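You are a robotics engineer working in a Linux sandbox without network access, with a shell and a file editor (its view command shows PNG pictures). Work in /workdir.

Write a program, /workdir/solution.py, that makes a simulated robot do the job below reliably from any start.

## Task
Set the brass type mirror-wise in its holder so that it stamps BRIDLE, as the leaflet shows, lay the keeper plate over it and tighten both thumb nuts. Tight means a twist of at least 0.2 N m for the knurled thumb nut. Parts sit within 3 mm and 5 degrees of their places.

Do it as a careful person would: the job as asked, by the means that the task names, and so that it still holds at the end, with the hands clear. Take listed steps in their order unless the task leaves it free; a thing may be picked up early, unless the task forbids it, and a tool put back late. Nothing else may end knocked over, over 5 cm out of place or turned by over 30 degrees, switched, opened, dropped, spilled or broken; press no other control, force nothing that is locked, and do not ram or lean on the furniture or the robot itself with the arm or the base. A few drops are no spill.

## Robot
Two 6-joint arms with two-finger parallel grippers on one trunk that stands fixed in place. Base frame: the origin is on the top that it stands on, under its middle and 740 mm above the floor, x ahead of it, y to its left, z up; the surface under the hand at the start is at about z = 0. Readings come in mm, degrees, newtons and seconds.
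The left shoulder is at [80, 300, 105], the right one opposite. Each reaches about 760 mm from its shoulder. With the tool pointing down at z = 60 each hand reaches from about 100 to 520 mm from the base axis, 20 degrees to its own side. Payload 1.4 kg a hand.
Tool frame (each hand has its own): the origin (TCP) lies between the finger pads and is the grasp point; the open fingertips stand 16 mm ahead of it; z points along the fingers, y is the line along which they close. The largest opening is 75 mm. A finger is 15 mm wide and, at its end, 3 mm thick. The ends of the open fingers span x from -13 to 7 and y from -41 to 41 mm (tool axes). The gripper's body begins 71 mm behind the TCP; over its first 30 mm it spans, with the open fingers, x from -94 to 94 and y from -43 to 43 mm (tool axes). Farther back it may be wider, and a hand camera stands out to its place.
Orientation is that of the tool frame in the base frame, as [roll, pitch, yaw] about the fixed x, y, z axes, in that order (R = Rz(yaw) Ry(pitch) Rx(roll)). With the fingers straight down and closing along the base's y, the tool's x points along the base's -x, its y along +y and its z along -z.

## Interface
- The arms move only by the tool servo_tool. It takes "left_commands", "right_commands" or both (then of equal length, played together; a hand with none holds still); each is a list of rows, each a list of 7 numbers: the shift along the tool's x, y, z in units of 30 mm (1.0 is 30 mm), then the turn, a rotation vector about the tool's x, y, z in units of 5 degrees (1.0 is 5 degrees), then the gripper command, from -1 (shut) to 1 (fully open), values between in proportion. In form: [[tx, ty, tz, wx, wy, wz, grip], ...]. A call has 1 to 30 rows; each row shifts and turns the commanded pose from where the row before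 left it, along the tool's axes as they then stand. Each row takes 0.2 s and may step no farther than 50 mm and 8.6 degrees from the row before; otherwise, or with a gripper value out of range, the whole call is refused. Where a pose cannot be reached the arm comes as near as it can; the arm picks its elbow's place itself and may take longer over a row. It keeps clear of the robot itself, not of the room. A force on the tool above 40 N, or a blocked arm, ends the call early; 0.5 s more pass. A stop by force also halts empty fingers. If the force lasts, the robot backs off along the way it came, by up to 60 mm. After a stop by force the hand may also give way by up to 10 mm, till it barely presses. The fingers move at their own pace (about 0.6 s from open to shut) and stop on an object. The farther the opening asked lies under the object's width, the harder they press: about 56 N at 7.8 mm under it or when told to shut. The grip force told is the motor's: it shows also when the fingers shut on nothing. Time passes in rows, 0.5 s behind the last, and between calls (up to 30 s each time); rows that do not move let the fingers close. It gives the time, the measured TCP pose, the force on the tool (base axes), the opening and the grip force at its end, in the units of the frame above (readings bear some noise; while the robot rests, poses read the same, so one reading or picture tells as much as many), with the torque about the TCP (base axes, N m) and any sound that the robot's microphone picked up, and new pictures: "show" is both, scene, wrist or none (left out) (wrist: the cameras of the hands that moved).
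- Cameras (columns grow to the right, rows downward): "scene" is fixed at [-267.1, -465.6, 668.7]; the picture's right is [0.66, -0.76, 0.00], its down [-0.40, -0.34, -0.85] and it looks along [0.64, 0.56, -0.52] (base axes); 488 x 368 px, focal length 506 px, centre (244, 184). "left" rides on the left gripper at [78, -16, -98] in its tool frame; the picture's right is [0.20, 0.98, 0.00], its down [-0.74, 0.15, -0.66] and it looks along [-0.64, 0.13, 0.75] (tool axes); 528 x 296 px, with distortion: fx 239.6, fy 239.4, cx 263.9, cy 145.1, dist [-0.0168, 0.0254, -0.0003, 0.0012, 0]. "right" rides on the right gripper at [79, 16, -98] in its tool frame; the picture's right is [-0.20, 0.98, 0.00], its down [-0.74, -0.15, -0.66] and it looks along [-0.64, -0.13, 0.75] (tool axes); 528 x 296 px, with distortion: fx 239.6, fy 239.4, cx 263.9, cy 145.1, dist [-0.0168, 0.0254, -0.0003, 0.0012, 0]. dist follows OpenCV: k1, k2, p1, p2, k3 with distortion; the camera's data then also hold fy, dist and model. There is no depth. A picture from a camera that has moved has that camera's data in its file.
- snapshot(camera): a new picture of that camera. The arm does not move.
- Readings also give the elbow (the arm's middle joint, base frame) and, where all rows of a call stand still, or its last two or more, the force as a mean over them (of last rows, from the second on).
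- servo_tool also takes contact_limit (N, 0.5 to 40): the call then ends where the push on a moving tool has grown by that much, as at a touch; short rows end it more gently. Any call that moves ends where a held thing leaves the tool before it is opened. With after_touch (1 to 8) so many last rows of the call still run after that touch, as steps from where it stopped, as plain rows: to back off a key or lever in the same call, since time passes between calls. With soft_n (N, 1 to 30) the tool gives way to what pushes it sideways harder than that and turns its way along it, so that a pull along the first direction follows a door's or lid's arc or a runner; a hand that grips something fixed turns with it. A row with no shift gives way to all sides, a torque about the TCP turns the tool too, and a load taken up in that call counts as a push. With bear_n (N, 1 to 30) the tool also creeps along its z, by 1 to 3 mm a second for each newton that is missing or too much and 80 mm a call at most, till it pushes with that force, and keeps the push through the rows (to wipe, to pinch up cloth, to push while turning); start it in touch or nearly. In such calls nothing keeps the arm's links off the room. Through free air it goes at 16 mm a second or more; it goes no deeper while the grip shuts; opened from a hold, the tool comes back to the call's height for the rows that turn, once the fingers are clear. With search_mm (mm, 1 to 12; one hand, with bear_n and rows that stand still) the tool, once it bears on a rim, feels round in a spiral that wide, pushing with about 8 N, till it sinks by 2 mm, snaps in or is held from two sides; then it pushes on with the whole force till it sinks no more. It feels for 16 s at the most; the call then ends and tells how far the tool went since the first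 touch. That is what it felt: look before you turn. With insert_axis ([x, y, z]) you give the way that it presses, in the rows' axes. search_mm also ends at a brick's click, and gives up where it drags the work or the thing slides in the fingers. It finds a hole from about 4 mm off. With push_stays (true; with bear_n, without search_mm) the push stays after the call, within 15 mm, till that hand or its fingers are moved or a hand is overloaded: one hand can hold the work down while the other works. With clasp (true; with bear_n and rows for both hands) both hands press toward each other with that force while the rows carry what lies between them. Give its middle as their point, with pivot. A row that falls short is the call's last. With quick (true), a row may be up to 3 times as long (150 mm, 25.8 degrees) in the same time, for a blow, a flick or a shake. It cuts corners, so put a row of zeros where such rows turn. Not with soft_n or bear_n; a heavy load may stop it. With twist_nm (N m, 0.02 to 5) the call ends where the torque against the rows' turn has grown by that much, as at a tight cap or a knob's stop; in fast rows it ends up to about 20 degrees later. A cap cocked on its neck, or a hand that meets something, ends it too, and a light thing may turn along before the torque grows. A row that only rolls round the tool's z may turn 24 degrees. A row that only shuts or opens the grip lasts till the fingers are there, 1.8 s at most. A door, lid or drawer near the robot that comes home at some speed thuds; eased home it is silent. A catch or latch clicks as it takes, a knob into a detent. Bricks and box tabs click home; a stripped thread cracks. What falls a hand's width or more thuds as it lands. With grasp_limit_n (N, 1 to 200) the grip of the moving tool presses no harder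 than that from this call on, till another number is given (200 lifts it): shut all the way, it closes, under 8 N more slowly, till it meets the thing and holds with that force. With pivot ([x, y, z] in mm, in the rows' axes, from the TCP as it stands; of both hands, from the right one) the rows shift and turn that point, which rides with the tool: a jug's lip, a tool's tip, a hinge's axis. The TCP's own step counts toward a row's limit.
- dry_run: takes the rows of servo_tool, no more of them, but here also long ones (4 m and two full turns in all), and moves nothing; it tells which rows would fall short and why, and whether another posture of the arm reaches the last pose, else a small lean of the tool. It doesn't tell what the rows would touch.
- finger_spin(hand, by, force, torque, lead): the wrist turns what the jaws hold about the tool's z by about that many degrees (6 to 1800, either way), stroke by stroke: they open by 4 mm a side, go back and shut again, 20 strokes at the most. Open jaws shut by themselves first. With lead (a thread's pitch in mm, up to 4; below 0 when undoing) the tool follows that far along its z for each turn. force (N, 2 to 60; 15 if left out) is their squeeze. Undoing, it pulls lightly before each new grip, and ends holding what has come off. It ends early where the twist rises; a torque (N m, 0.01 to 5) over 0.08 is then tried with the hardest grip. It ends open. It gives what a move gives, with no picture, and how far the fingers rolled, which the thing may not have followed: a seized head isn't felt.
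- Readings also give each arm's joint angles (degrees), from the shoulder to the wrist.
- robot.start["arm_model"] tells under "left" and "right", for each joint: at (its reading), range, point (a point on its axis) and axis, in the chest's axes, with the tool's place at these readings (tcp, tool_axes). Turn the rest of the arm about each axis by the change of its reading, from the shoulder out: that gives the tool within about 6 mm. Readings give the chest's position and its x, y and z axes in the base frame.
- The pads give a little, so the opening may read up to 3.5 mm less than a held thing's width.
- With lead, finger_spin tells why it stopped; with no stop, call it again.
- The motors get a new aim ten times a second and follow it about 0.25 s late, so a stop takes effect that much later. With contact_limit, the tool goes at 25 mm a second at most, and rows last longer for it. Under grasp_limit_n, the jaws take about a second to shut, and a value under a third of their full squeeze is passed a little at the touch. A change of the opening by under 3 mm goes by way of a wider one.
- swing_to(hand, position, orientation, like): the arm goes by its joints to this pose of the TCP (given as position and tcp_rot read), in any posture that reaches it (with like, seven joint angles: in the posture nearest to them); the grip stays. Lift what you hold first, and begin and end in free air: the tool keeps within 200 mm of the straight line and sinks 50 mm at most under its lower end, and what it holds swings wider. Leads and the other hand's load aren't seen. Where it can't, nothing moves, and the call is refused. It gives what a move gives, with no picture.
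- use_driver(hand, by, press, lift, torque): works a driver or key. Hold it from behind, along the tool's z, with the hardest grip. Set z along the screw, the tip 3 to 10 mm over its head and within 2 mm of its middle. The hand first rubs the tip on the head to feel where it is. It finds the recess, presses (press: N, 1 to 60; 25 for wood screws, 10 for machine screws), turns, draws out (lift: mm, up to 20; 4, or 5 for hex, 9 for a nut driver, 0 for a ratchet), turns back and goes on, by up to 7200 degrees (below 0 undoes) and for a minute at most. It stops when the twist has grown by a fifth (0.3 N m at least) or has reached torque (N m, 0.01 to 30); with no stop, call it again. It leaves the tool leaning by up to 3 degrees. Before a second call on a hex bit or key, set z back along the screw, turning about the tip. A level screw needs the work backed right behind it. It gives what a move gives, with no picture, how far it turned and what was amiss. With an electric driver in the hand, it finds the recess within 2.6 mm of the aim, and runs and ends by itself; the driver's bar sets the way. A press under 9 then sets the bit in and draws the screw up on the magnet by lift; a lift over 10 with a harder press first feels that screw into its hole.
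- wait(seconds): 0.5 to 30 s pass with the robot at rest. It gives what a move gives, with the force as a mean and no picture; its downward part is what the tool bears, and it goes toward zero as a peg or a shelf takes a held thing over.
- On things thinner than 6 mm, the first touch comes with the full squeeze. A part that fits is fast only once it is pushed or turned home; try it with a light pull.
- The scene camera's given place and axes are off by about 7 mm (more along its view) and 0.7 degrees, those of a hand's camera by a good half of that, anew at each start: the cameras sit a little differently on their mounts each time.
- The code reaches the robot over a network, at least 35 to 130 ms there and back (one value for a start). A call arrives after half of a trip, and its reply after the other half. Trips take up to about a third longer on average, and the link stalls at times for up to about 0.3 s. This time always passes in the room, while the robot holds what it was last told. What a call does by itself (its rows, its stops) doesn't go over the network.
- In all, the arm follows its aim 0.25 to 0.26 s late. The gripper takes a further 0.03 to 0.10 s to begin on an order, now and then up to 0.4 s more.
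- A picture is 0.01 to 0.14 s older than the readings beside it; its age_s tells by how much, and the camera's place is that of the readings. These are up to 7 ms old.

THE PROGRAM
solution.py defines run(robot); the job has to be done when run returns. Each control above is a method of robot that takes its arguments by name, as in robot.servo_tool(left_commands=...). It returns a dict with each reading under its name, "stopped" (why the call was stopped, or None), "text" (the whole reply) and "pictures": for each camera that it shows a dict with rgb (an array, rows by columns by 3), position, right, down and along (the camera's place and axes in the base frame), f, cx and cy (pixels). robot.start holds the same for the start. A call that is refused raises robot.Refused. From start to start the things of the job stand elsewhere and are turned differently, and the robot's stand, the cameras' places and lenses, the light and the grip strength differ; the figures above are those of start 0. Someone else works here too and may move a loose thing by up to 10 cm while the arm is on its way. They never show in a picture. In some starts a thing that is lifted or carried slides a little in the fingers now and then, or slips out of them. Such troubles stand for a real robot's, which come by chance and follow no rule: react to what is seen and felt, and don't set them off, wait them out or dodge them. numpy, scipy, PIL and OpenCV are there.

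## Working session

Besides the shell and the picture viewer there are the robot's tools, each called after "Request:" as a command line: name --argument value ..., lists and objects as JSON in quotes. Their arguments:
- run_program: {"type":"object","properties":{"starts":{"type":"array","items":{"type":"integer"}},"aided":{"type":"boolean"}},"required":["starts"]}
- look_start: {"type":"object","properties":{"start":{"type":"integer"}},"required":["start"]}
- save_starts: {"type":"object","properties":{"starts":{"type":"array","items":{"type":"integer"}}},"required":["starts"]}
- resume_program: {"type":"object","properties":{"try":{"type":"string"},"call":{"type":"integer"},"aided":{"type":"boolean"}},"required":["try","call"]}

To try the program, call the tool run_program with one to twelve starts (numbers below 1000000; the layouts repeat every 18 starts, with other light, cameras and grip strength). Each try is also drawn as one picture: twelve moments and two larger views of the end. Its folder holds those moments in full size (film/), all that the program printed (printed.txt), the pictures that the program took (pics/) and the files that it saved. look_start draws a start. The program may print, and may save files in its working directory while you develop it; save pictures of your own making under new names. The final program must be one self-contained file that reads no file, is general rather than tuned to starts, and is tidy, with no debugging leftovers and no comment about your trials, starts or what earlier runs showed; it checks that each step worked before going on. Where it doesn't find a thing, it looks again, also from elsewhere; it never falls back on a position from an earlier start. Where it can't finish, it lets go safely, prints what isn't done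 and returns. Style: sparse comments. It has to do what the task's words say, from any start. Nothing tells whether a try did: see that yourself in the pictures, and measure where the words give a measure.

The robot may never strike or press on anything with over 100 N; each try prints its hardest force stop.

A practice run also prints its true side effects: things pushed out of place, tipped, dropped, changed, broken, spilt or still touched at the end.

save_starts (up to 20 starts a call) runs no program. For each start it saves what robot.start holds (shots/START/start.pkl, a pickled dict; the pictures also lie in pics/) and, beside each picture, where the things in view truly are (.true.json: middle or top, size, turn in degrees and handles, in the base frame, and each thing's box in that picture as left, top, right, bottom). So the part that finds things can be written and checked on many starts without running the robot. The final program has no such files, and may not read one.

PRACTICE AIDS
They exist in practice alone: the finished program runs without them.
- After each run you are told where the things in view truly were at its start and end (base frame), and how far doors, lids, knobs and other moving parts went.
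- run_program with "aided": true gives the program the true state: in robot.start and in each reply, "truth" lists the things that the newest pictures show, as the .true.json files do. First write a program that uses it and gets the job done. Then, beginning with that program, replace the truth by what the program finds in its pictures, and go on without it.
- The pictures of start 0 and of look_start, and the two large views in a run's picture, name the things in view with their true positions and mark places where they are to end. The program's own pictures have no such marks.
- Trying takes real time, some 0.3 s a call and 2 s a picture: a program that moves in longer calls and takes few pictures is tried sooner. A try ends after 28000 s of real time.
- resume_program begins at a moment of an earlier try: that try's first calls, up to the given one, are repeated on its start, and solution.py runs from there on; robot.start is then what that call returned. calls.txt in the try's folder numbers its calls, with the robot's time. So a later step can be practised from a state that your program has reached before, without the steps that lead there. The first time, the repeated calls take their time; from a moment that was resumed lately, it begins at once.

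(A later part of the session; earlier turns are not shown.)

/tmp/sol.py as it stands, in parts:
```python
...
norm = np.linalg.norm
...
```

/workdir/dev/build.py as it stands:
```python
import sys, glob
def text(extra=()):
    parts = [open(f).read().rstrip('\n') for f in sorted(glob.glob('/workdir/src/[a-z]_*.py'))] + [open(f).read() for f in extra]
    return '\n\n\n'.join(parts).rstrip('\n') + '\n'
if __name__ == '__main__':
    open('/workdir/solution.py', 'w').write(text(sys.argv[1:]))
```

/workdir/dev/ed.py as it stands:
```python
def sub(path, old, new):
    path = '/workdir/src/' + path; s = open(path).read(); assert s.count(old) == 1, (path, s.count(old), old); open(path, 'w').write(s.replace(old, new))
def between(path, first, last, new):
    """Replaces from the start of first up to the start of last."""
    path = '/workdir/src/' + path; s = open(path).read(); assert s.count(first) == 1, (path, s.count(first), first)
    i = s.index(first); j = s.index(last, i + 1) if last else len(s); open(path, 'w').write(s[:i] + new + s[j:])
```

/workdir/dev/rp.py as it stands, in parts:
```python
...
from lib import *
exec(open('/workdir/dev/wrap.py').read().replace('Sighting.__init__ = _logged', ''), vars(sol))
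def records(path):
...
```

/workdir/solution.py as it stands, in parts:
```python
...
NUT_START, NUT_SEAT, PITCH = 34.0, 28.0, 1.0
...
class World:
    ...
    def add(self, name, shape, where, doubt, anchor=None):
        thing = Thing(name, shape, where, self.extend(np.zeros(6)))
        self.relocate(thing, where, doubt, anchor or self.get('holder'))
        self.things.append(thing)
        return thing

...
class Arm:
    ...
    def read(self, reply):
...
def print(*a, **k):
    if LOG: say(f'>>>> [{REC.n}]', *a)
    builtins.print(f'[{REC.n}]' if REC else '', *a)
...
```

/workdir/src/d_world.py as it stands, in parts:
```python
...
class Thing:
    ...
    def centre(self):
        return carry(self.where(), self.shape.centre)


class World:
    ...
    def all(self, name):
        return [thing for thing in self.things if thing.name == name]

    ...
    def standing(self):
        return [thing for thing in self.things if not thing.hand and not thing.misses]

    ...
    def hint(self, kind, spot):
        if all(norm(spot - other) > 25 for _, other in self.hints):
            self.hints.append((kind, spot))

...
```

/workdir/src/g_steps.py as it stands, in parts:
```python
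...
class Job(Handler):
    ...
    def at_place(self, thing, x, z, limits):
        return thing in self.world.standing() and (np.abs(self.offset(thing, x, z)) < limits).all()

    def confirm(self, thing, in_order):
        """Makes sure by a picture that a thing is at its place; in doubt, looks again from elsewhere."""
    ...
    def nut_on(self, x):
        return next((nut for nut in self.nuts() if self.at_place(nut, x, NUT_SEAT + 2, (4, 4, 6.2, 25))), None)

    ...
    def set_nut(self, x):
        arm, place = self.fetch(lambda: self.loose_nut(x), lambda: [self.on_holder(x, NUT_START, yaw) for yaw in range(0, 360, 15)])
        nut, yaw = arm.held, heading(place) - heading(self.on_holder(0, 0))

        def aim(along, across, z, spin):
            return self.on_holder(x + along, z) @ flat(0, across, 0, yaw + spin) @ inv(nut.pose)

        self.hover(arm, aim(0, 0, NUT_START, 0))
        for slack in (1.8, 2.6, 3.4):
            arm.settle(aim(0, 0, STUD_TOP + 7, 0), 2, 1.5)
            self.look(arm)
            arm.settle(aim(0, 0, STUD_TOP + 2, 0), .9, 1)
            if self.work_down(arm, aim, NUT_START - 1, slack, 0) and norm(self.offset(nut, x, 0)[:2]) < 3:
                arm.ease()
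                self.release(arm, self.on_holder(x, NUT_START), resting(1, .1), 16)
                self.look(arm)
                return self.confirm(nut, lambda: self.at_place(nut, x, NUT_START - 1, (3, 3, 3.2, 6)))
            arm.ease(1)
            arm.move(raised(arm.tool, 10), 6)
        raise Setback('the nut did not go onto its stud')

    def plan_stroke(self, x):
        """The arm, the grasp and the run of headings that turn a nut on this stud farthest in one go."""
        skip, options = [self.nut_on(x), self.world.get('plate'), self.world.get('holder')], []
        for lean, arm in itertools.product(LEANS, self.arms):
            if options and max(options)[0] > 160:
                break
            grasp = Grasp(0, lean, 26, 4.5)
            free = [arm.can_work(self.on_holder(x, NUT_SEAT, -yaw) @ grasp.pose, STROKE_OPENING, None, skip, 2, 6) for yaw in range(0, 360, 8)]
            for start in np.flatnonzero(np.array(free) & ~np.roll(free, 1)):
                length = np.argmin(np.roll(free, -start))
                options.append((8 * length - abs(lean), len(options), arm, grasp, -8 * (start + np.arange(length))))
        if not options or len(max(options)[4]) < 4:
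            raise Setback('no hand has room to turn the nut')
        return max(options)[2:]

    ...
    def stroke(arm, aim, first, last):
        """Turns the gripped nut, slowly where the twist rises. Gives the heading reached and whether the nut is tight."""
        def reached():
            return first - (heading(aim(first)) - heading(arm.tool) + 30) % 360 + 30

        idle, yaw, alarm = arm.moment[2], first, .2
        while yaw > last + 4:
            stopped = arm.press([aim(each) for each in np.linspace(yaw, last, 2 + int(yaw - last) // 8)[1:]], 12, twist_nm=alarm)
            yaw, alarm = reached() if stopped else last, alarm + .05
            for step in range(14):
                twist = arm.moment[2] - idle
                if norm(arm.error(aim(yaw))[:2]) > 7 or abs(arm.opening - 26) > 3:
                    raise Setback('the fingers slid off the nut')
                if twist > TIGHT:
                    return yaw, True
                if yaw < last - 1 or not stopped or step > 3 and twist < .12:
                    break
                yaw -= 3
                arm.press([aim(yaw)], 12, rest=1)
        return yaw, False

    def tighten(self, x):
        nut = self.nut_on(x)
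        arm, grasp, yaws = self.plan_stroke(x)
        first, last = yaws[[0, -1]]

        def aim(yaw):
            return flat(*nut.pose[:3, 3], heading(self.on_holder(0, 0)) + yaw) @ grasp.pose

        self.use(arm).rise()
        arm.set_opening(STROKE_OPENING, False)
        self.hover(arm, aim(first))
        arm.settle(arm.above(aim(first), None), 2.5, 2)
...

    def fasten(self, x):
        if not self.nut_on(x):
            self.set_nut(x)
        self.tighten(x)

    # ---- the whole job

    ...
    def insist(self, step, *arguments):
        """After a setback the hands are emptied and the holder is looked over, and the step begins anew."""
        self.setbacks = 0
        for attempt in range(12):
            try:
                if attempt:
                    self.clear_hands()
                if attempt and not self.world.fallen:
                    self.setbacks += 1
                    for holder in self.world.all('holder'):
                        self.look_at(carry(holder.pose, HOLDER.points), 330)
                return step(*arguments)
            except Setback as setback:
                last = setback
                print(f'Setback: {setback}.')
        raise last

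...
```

```bash
cd /workdir/dev; cat > /tmp/e3.py <<'E'
import sys; sys.path.insert(0,'/workdir/dev')
from ed import *
sub('d_world.py', '''        if all(norm(spot - other) > 25 for _, other in self.hints):
''', '''        known = any(thing.kind == kind and norm(spot - thing.centre()) < 15 for thing in self.standing())
        if not known and all(norm(spot - other) > 25 for _, other in self.hints):
''')
sub('g_steps.py', "idle, yaw, alarm = arm.moment[2], first, .2", "idle, yaw, alarm = max(arm.moment[2], 0), first, .2")
E
python3 /tmp/e3.py; cat ../src/c_vision.py
```

```text
# ---------------------------------------------------------------- pictures

class Lens:
    def __init__(self, picture):
        self.size = np.array(picture['rgb'].shape[1::-1])
        self.f = np.array([picture['f'], picture.get('fy', picture['f'])])
        self.centre = np.array([picture['cx'], picture['cy']]) - .5
        self.dist = np.array(picture.get('dist', np.zeros(5)), float)

    def project(self, points):
        z = np.maximum(points[..., 2], 1)
        x, y = points[..., 0] / z, points[..., 1] / z
        r = np.minimum(x * x + y * y, 2)
        k1, k2, p1, p2, k3 = self.dist
        gain = 1 + r * (k1 + r * (k2 + r * k3))
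        u = x * gain + 2 * p1 * x * y + p2 * (r + 2 * x * x)
        v = y * gain + 2 * p2 * x * y + p1 * (r + 2 * y * y)
        return np.clip(np.stack([u, v], -1) * self.f + self.centre, -5000, 5000)

    def ray(self, uv):
        K = np.array([[self.f[0], 0, self.centre[0]], [0, self.f[1], self.centre[1]], [0, 0, 1]])
        return np.r_[cv2.undistortPoints(np.array(uv, float).reshape(1, 1, 2), K, self.dist).ravel(), 1]

    def blank(self):
        return np.zeros(self.size[::-1], np.uint8)

    def fill(self, mask, points):
        hull = cv2.convexHull(np.round(self.project(points)).astype(np.int32))
        return cv2.fillConvexPoly(mask, hull, 1)

    def silhouette(self, shape, M):
        mask = self.blank()
        for lo, hi in shape.boxes:
            points = carry(M, grid(*np.linspace(lo, hi, 2 + int(max(hi - lo) // 30)).T))
            points = points[points[:, 2] > .4 * norm(points, axis=1)]
            if len(points):
                self.fill(mask, points)
        return mask

    def hand_mask(self, mount, opening, margin):
        mask, to_camera = self.blank(), inv(mount)
        for side, sections in itertools.product((1, -1), (FINGER[:4], FINGER[3:])):
            self.fill(mask, carry(to_camera, finger_points(opening, side, sections)))
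        self.fill(mask, carry(to_camera, grid((-94, 8), (-45, 45), (-69, -85))))
        self.fill(mask, carry(to_camera, grid((-94, -50), (-55, 55), (-62, -85))))
        return grown(mask, margin)

    def sees(self, points, mask, border=2):
        uv = self.project(points)
        inside = (points[..., 2] > 30) & (uv > border).all(-1) & (uv < self.size - 1 - border).all(-1)
        i = np.clip(np.round(uv), 0, self.size - 1).astype(int)
        return inside & (mask[i[..., 1], i[..., 0]] == 0)


def grown(mask, pixels):
    return cv2.dilate(mask, cv2.getStructuringElement(cv2.MORPH_ELLIPSE, (2 * pixels + 1,) * 2))


def sample(image, uv):
    uv = uv.astype(np.float32)
    return cv2.remap(image, uv[..., 0], uv[..., 1], cv2.INTER_LINEAR, borderMode=cv2.BORDER_REPLICATE)


def sharpened(rgb):
    """Undoes a camera's blur, which shows in how little more smoothing flattens the strongest edges."""
    grey = rgb.mean(2)
    fine, coarse = (cv2.dilate(np.hypot(cv2.Sobel(image, -1, 1, 0), cv2.Sobel(image, -1, 0, 1)), np.ones((3, 3))) + 1e-3
                    for image in (grey, cv2.GaussianBlur(grey, (0, 0), 1.5)))
    ratio = np.median((fine / coarse)[coarse >= np.percentile(coarse, 98)])
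    excess, sharp = 1.5 ** 2 / max(ratio ** 2 - 1, 1.2) - .7 ** 2, rgb
    for _ in range(4 if excess > .1 else 0):
        sharp = sharp * cv2.GaussianBlur((rgb + 4) / (cv2.GaussianBlur(sharp, (0, 0), np.sqrt(excess)) + 4), (0, 0), np.sqrt(excess))
    return sharp


class View(Lens):
    """One picture, with its pixels sorted by colour against that of the board's wood."""

    def __init__(self, picture):
        super().__init__(picture)
        rgb = picture['rgb'].astype(np.float32)
        sharp = sharpened(rgb)
        self.image, self.light = np.sqrt(sharp / 255 + .01), sharp[..., :2].mean(2)
        red, green, blue = np.moveaxis(cv2.GaussianBlur(rgb, (0, 0), .8) + 8, 2, 0)
        warmth, yellow = np.log(red / blue), np.log(green / blue)
        wood = (warmth > .3) & (warmth < 1) & (yellow > .6 * warmth)
        if wood.sum() < 2000:
            wood = green >= np.median(green)
        wood &= green >= np.percentile(green[wood], 50)
        warmth, yellow = warmth - np.median(warmth[wood]), yellow - np.median(yellow[wood])
        self.shade = green / np.median(green[wood])
        self.grey = warmth < -.2
        self.brass = (yellow > .27) & (warmth > .3) | (self.shade > 1.4) & (yellow > -.05)
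        self.wood = (np.abs(warmth - .03) < .2) & (yellow > -.12) & (self.shade > .45)
        self.mask = self.blank()
        self.tensors = {}

    def tensor(self, blur):
        if blur not in self.tensors:
            soft = cv2.GaussianBlur(self.image, (0, 0), .6)
            gx, gy = cv2.Sobel(soft, -1, 1, 0) / 8, cv2.Sobel(soft, -1, 0, 1) / 8
            t = np.dstack([(gx * gx).sum(2), (gx * gy).sum(2), (gy * gy).sum(2)])
            t /= (t[..., :1] + t[..., 2:] + .025 ** 2)
            self.tensors[blur] = cv2.GaussianBlur(t, (0, 0), blur)
        return self.tensors[blur]

    def agreement(self, uv, normal, blur):
        """How well the picture's edges run with each set of samples."""
        t, (nx, ny) = sample(self.tensor(blur), uv), normal.T
        return ((t[..., 0] - t[..., 2]) * (nx * nx - ny * ny) + 4 * t[..., 1] * nx * ny).mean(1)

    def edge_offsets(self, uv, normal, reach):
        """Distance along each normal to the likeliest edge, and how clear that edge is."""
        s = np.arange(-reach - 1, reach + 1.01, .25)
        tangent = normal[:, ::-1] * (1, -1)
        across = uv[:, None] + s[:, None] * normal[:, None]
        profile = sum(sample(self.image, across + k * tangent[:, None]) for k in (-1, 0, 1)) / 3
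        slope, s = norm(profile[:, 6:] - profile[:, :-6], axis=2), s[4:-4]
        peak = (slope[:, 1:-1] >= slope[:, :-2]) & (slope[:, 1:-1] > slope[:, 2:])
        score = peak * np.minimum(slope[:, 1:-1], .25) * np.exp(-.5 * (s / (.6 * reach)) ** 2)
        best, rows = score.argmax(1), np.arange(len(uv))
        a, b, c = (slope[rows, best + k] for k in range(3))
        fraction = np.clip(.5 * (a - c) / np.minimum(a - 2 * b + c, -1e-9), -1, 1)
        return s[best] + .25 * fraction, np.clip((b - .03) / .1, 0, 1) * (score.max(1) > 0)

    def face(self, M, xs=FACE_X, ys=FACE_Y):
        """A block's lettered face seen square on, and which of it is in sight."""
        x, y = np.meshgrid(xs, ys)
        points = carry(M, np.dstack([x, y, np.full_like(x, FACE_HEIGHT)]))
        return sample(self.light, self.project(points)), self.sees(points, self.mask)


class Fit:
    """Fits a shape's edges to a picture. M takes the shape to the camera; cov is M's prior, in the shape's frame."""

    def __init__(self, view, shape, M, cov, blockers=()):
        self.view, self.shape, self.prior, self.blockers = view, shape, M, blockers
        self.cov = cov + 1e-6 * np.eye(6)
        self.M, self.support, self.ends, self.count = M, 0.0, 0.0, 0

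    def edges(self, M):
        """Visible samples: pixel, normal, and pixel motion for each freedom of the pose."""
        rows = self.shape.outline(inv(M)[:3, 3])
        points = carry(M, rows[:, :3])
        keep = self.view.sees(points, self.view.mask)
        for shape, N in self.blockers:
            if keep.any():
                back = inv(N)
                keep[keep] = ~shape.hides(carry(back, points[keep]), back[:3, 3], .8)
        rows, points = rows[keep], points[keep]
        uv = self.view.project(points)
        tangent = self.view.project(points + .5 * rows[:, 3:] @ M[:3, :3].T) - uv
        length = norm(tangent, axis=1)
        normal = tangent[:, ::-1] * (-1, 1) / (length[:, None] + 1e-9)
        slope = np.zeros((len(uv), 2, 3))
        slope[:, 0, 0] = slope[:, 1, 1] = 1
        slope[:, :, 2] = -points[:, :2] / points[:, 2:]
        slope = slope * (self.view.f[0] / points[:, 2])[:, None, None] @ M[:3, :3]
        motion = np.concatenate([slope, np.radians(np.cross(rows[:, None, :3], slope))], 2)
        keep = length * points[:, 2] / self.view.f[0] > .12
        return uv[keep], normal[keep], motion[keep]

    def search(self, M, cov, seed):
        """Cross-entropy search for the pose whose edges best match the picture's."""
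        rng = np.random.default_rng(seed)
        for _ in range(7):
            uv, normal, motion = self.edges(M)
            if len(uv) < 12:
                break
            some = rng.permutation(len(uv))[:160]
            uv, normal, motion = uv[some], normal[some], motion[some]
            draws = rng.standard_normal((1200, 6)) @ np.linalg.cholesky(cov + 1e-6 * np.eye(6)).T
            moved = np.einsum('nij,hj->hni', motion, draws)
            spread = (moved * normal).sum(2).std()
            if spread < 1.0:
                break
            score = self.view.agreement(uv + moved, normal, 3.0 if spread > 7 else 1.6 if spread > 3 else .8)
            best = draws[np.argsort(-score)[:14]]
            mean = np.average(best, 0, 1 / np.arange(1, 15))
            M, cov = M @ twist(mean), .7 * np.cov((best - mean).T) + .06 * cov
        return M

    def refine(self, M, reaches=(4, 3, 2, 2, 1.5, 1.5)):
        stiffness = np.linalg.inv(self.cov)
        self.support = self.count = 0
        for reach in reaches:
            uv, normal, motion = self.edges(M)
            if len(uv) < 12:
                self.support = self.count = 0
                return self
            offset, clear = self.view.edge_offsets(uv, normal, reach)
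            J, away, step = np.einsum('ni,nij->nj', normal, motion), twist_of(inv(self.prior) @ M), np.zeros(6)
            for _ in range(3):
                weight = clear / (1 + ((offset - J @ step) / (reach / 3)) ** 2)
                step = np.linalg.solve(J.T @ (J * weight[:, None]) + stiffness,
                                       J.T @ (weight * offset) - stiffness @ away)
            M, miss = M @ twist(step), offset - J @ step
            matched, crosswise = np.minimum(1, 2 * clear) * np.exp(-(miss / .9) ** 2), np.abs(J[:, 0]) > .1
            self.M, self.count = M, len(uv)
            self.support, self.ends = matched.mean(), matched[crosswise].sum() / (crosswise.sum() + 8)
            Q, self.A = np.linalg.qr(J * np.sqrt(weight)[:, None])
            self.b = Q.T @ (np.sqrt(weight) * miss)
        away = twist_of(inv(self.prior) @ M)
        self.surprise = away @ stiffness @ away
        return self

    def slid(self):
        """The pose, slid along the shape's length, at which its crosswise edges match best."""
        def score(M):
            uv, normal, motion = self.edges(M)
            crosswise = np.abs((normal * motion[..., 0]).sum(1)) > .1
            n = crosswise.sum()
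            return self.view.agreement(uv[None, crosswise], normal[crosswise], 1.6)[0] * n / (n + 20) if n else 0

        return max((self.M @ pose((shift, 0, 0)) for shift in range(-100, 101, 2)), key=score)

    def best(self, tries=2):
        """Refines from the prior and, unless that fits well, from searches round it; keeps the best outcome."""
        outcomes = []
        for seed in range(tries + 1):
            start = self.search(self.prior, self.cov, seed) if seed else self.prior
            if (seed == 0 or start is not self.prior) and self.refine(start).count:
                outcomes.append((self.support - .003 * min(self.surprise, 30), dict(vars(self))))
                if self.support > .85:
                    break
        if outcomes:
            vars(self).update(max(outcomes, key=lambda outcome: outcome[0])[1])
        if self.shape.long and self.support > .3 and self.ends < .4:
            other = copy.copy(self).refine(self.slid())
            if other.support > self.support + .03 and other.ends > max(.42, self.ends + .2):
                return other
        return self


class Stereo(Fit):
    """Fits a shape to two pictures at once, stacked into one. Poses are in the base frame."""

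    def __init__(self, views, cameras, shape, blockers, doubt):
        stack = copy.copy(views[0])
        stack.image, stack.tensors = np.vstack([view.image for view in views]), {}
        super().__init__(stack, shape, np.eye(4), np.diag(np.square(doubt)))
        self.eyes = [(back, Fit(view, shape, back, self.cov, [(other, back @ where) for other, where in blockers]))
                     for view, back in zip(views, map(inv, cameras))]

    def edges(self, M):
        upper, lower = (eye.edges(back @ M) for back, eye in self.eyes)
        lower[0][:, 1] += self.view.size[1]
        return [np.concatenate(both) for both in zip(upper, lower)]

    def scan(self, centres, R):
        """The best of these centres for one attitude: (score, pose)."""
        middle, score = centres.mean(0), 0
        for back, eye in self.eyes:
            M, project = back @ pose(middle - R @ self.shape.centre, R), eye.view.project
            rows = self.shape.outline(inv(M)[:3, 3])
            rows = rows[::1 + len(rows) // 70]
            points = carry(M, rows[:, :3])
            tangent = project(points + rows[:, 3:] @ M[:3, :3].T) - project(points)
            normal = tangent[:, ::-1] * (-1, 1) / (norm(tangent, axis=1)[:, None] + 1e-9)
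            score = score + eye.view.agreement(project(points + (centres - middle)[:, None] @ back[:3, :3].T), normal, 1.6)
        return score.max(), pose(centres[score.argmax()] - R @ self.shape.centre, R)

    def candidates(self, centres, turns):
        for _, self.prior in sorted((self.scan(centres, R) for R in turns), key=lambda option: -option[0])[:16]:
            fit = self.best(1)
            if fit.count > 60:
                yield fit.support, fit.M


def read_letter(view, M):
    """Match of each letter with a block's face, upright and upside down; empty if too little of it is in sight."""
    face, seen = view.face(M)
    if seen.mean() < .55 or inv(M)[2, 3] - FACE_HEIGHT < .5 * norm(M[:3, 3]):
        return {}
    face = face[seen] - face[seen].mean()
    scores = {}
    for name, template in TEMPLATES.items():
        for spin, t in ((0, template), (180, template[::-1, ::-1])):
            t = t[seen] - t[seen].mean()
            scores[name, spin] = face @ t / (norm(face) * norm(t) + 1e-6)
    return scores


def find_letter(view, M, span=20, yaws=range(0, 360, 10)):
    """Searches the plane round an upright block's pose for lettered faces: (score, letter, pose), best first."""
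    half = round(span / FACE_PITCH)
    xs, ys = np.arange(-13 - half, 14 + half) * FACE_PITCH, np.arange(-14 - half, 15 + half) * FACE_PITCH
    best = {}
    for yaw in yaws:
        N = M @ pose(R=rot('z', yaw))
        face, seen = view.face(N, xs, ys)
        shape = TEMPLATES['B'].shape
        whole = cv2.matchTemplate(seen.astype(np.float32), np.ones(shape, np.float32), cv2.TM_CCORR) > .93 * np.prod(shape)
        for name, template in TEMPLATES.items():
            match = cv2.matchTemplate(face, template, cv2.TM_CCOEFF_NORMED) * whole
            _, score, _, (i, j) = cv2.minMaxLoc(match)
            if score > best.get(name, (0,))[0]:
                best[name] = score, name, N @ pose(((i - half) * FACE_PITCH, (j - half) * FACE_PITCH, 0))
    return sorted(best.values(), key=lambda found: -found[0])


def brass_match(view, M, brass):
    """How well a block's brass sides cover the brass that is seen about it."""
    body, face = view.silhouette(PLAIN_BLOCK, M), view.blank()
    if inv(M)[2, 3] > FACE_HEIGHT:
        view.fill(face, carry(M, grid((-10, 10), (-11, 11), (32,))))
    near = grown(body, 6) > (face | view.mask)
    return (near & brass & (body > 0)).sum() / max(1, (near & (brass | (body > 0))).sum())


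def find_slab(view, camera, mask, height, inside, outside, yaws, cell=2.5):
    """Searches a level plane for grey patches inside and none outside, each (x0, x1, y0, y1): (score, pose)."""
    xs, ys = np.arange(60, 720, cell), np.arange(-420, 640, cell)
    x, y = np.meshgrid(xs, ys)
    points = carry(inv(camera), np.dstack([x, y, np.full_like(x, height)]))
    seen = view.sees(points, mask) & (points[..., 2] < 520)
    vote = (2 * sample(view.grey.astype(np.float32), view.project(points)) - 1) * seen
    half = int(np.abs(outside).max() * 1.1 / cell)
    offsets = np.dstack(np.meshgrid(*[np.arange(-half, half + 1) * cell] * 2))
    best = 0.0, None
    for yaw in yaws:
        u, v = np.moveaxis(offsets @ rot('z', yaw)[:2, :2], 2, 0)
        kernel = np.zeros(u.shape, np.float32)
        for sign, patches in ((1, inside), (-1, outside)):
            for x0, x1, y0, y1 in patches:
                patch = (u >= x0) & (u <= x1) & (v >= y0) & (v <= y1)
                kernel += sign * patch / (2 * patch.sum() * len(patches))
        _, score, _, (i, j) = cv2.minMaxLoc(cv2.filter2D(vote.astype(np.float32), -1, kernel, borderType=cv2.BORDER_CONSTANT))
        if score > best[0]:
            best = score, flat(xs[i], ys[j], height, yaw)
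    return best


def blobs(mask, least):
    n, labels, stats, centres = cv2.connectedComponentsWithStats(mask.astype(np.uint8))
    found = [(labels == i, stats[i, cv2.CC_STAT_AREA], centres[i]) for i in range(1, n)
             if stats[i, cv2.CC_STAT_AREA] >= least]
    return sorted(found, key=lambda blob: -blob[1])
```

```bash
cd /workdir/dev; cat > /tmp/e4.py <<'E'
import sys; sys.path.insert(0,'/workdir/dev')
from ed import *
sub('g_steps.py', '''                return self.confirm(nut, lambda: self.at_place(nut, x, NUT_START - 1, (3, 3, 3.2, 6)))
''', '''                self.confirm(nut, lambda: self.at_place(nut, x, NUT_START - 1, (3, 3, 3.2, 6)))
                return nut
''')
sub('g_steps.py', '''    def plan_stroke(self, x):''', '''    def plan_stroke(self, nut, x):''')
sub('g_steps.py', "skip, options = [self.nut_on(x), self", "skip, options = [nut, self")
sub('g_steps.py', '''    def tighten(self, x):
        nut = self.nut_on(x)
        arm, grasp, yaws = self.plan_stroke(x)
''', '''    def fasten(self, x):
        nut = self.nut_on(x) or self.set_nut(x)
        arm, grasp, yaws = self.plan_stroke(nut, x)
''')
sub('g_steps.py', '''    def fasten(self, x):
        if not self.nut_on(x):
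            self.set_nut(x)
        self.tighten(x)

''', '')
sub('g_steps.py', '''    except Setback as setback:
        print(f'Gave up, as {setback}. Not done: {", ".join(step[0] for step in steps)}.')''', '''    except Exception as reason:
        print(f'Gave up: {reason}. Not done: {", ".join(step[0] for step in steps)}.')''')
E
python3 /tmp/e4.py; cd ..; python3 dev/build.py; python3 -m pyflakes solution.py 2>&1 | head; python3 - <<'E'
import ast,re,collections
s=open('/workdir/solution.py').read(); t=ast.parse(s)
words=collections.Counter(re.findall(r'[A-Za-z_]\w*',s))
defs=set()
for n in ast.walk(t):
    if isinstance(n,(ast.FunctionDef,ast.ClassDef)): defs.add(n.name)
    if isinstance(n,ast.Name) and isinstance(n.ctx,ast.Store): defs.add(n.id)
    if isinstance(n,ast.Attribute) and isinstance(n.ctx,ast.Store): defs.add(n.attr)
print([d for d in defs if words[d]<2])
loads={n.attr for n in ast.walk(t) if isinstance(n,ast.Attribute) and isinstance(n.ctx,ast.Load)}
print({n.attr for n in ast.walk(t) if isinstance(n,ast.Attribute) and isinstance(n.ctx,ast.Store)}-loads)
for f in ast.walk(t):
    if isinstance(f,ast.FunctionDef):
        used={n.id for n in ast.walk(f) if isinstance(n,ast.Name) and isinstance(n.ctx,ast.Load)}
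        st={n.id for n in ast.walk(f) if isinstance(n,ast.Name) and isinstance(n.ctx,ast.Store)}|{a.arg for a in f.args.args}
        if st-used-{'_','self'}: print(f.name, st-used-{'_','self'})
L=s.split('\n'); print(len(L), [(w,sum(len(l)>w for l in L)) for w in (110,120,125,130,135)])
for i,l in enumerate(L):
    if len(l)>120: print(i+1,len(l),l.strip()[:60])
E
```

```text
python3.13: No module named pyflakes
[]
{'force'}
2159 [(110, 120), (120, 44), (125, 18), (130, 7), (135, 2)]
109 124 return [rot('z', way) @ rot('y', angle) @ rot('z', spin) for
251 121 self.edges, self.boxes, self.cylinders = np.vstack([np.zeros
473 133 sharp = sharp * cv2.GaussianBlur((rgb + 4) / (cv2.GaussianBl
661 123 score = score + eye.view.agreement(project(points + (centres
694 123 whole = cv2.matchTemplate(seen.astype(np.float32), np.ones(s
729 126 _, score, _, (i, j) = cv2.minMaxLoc(cv2.filter2D(vote.astype
748 122 [(-110, 110, 32, 44), (-110, 110, -44, -32), (124, 136, -20,
752 121 # How a fallen part is sought: its shape, the grid (span, st
831 126 other.shape.distance(carry(inv(other.pose), points)).min() <
944 124 world.hints = [hint for hint in world.hints if not arm.in_si
954 125 return not thing.hand, thing.name != 'holder', thing.name ==
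973 124 return norm(a) - size_a < norm(b) + size_b and norm(a / norm
1012 123 own, rival = scores[thing.name, 0], max(score for (letter, _
1036 121 """Adds a thing if the picture bears it out. Its place comes
1098 124 found = in_pocket and self.find_upright(raised(pose(higher),
1114 124 return np.mean((sample(self.view.shade, uv) < darker_than) &
1130 126 return sample(cv2.GaussianBlur(self.colour[kind].astype(np.f
1142 122 stereo, options = Stereo([each.view for each in both], [each
1162 130 if score > max(.7, *(other + .08 for (rival, _), other in sc
1228 121 """Least distance, up to 20, of the fingers and their load f
1234 133 (POLE.distance(points[::-1][:len(balls) + 40]) - radii[::-1]
1243 123 gaps.append((shape.distance(carry(inv(where), points[near]))
1259 126 return (np.minimum(PLINTH.distance(points - base) - 20, segm
1284 141 if all(in_range(q, 1) and in_range(q + self.model.offsets(q)
1325 128 length = np.r_[0, np.cumsum(np.maximum(norm(steps[:, :3], ax
1442 124 lean, roll, spin, across, up, far = RANDOM.uniform((-15, -35
1443 122 R = rot('z', azimuth(target - arm_base(self.side))) @ rot('y
1500 124 self.look_at(carry(glimpse if attempt % 2 else ahead, grid(n
1562 123 return self.search(f'the {letter} block', 'block', lambda: s
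1595 124 return [Grasp(yaw + half, lean, width, depth, cost) for yaw,
1601 125 grips = [(yaw, 26, 6) for yaw in range(0, 180, 30)] if thing
1637 121 T = swung(T, turn(axis / norm(axis) * (slope - np.clip(slope
1656 122 return (q is not None and arm.model.joints(arm.above(T, carr
1662 134 options = sorted(((np.abs(goal - q).max(), place) for goal, 
1663 129 return next((option for option in options if self.can_place(
1684 123 """The plate's rests or the bare board: upright if the hand 
1705 127 cost = next((grasp.cost for arm, grasp in finals[:24] if sel
1925 126 arm.press([aim(along, 3, POCKET_RIM + 4, 8), aim(along, 2, P
1938 133 arm.press([aim(8, 0, POCKET_FLOOR + 1, 0, -2), aim(17, 2, PO
1960 129 arm.press([aim(*rot('z', phase)[:2, 0] * reach, depth, sway 
2009 132 arm, place = self.fetch(lambda: self.loose_nut(x), lambda: [
2037 143 free = [arm.can_work(self.on_holder(x, NUT_SEAT, -yaw) @ gra
2047 122 """Turns the gripped nut, slowly where the twist rises. Give
2053 129 stopped = arm.press([aim(each) for each in np.linspace(yaw, 
```

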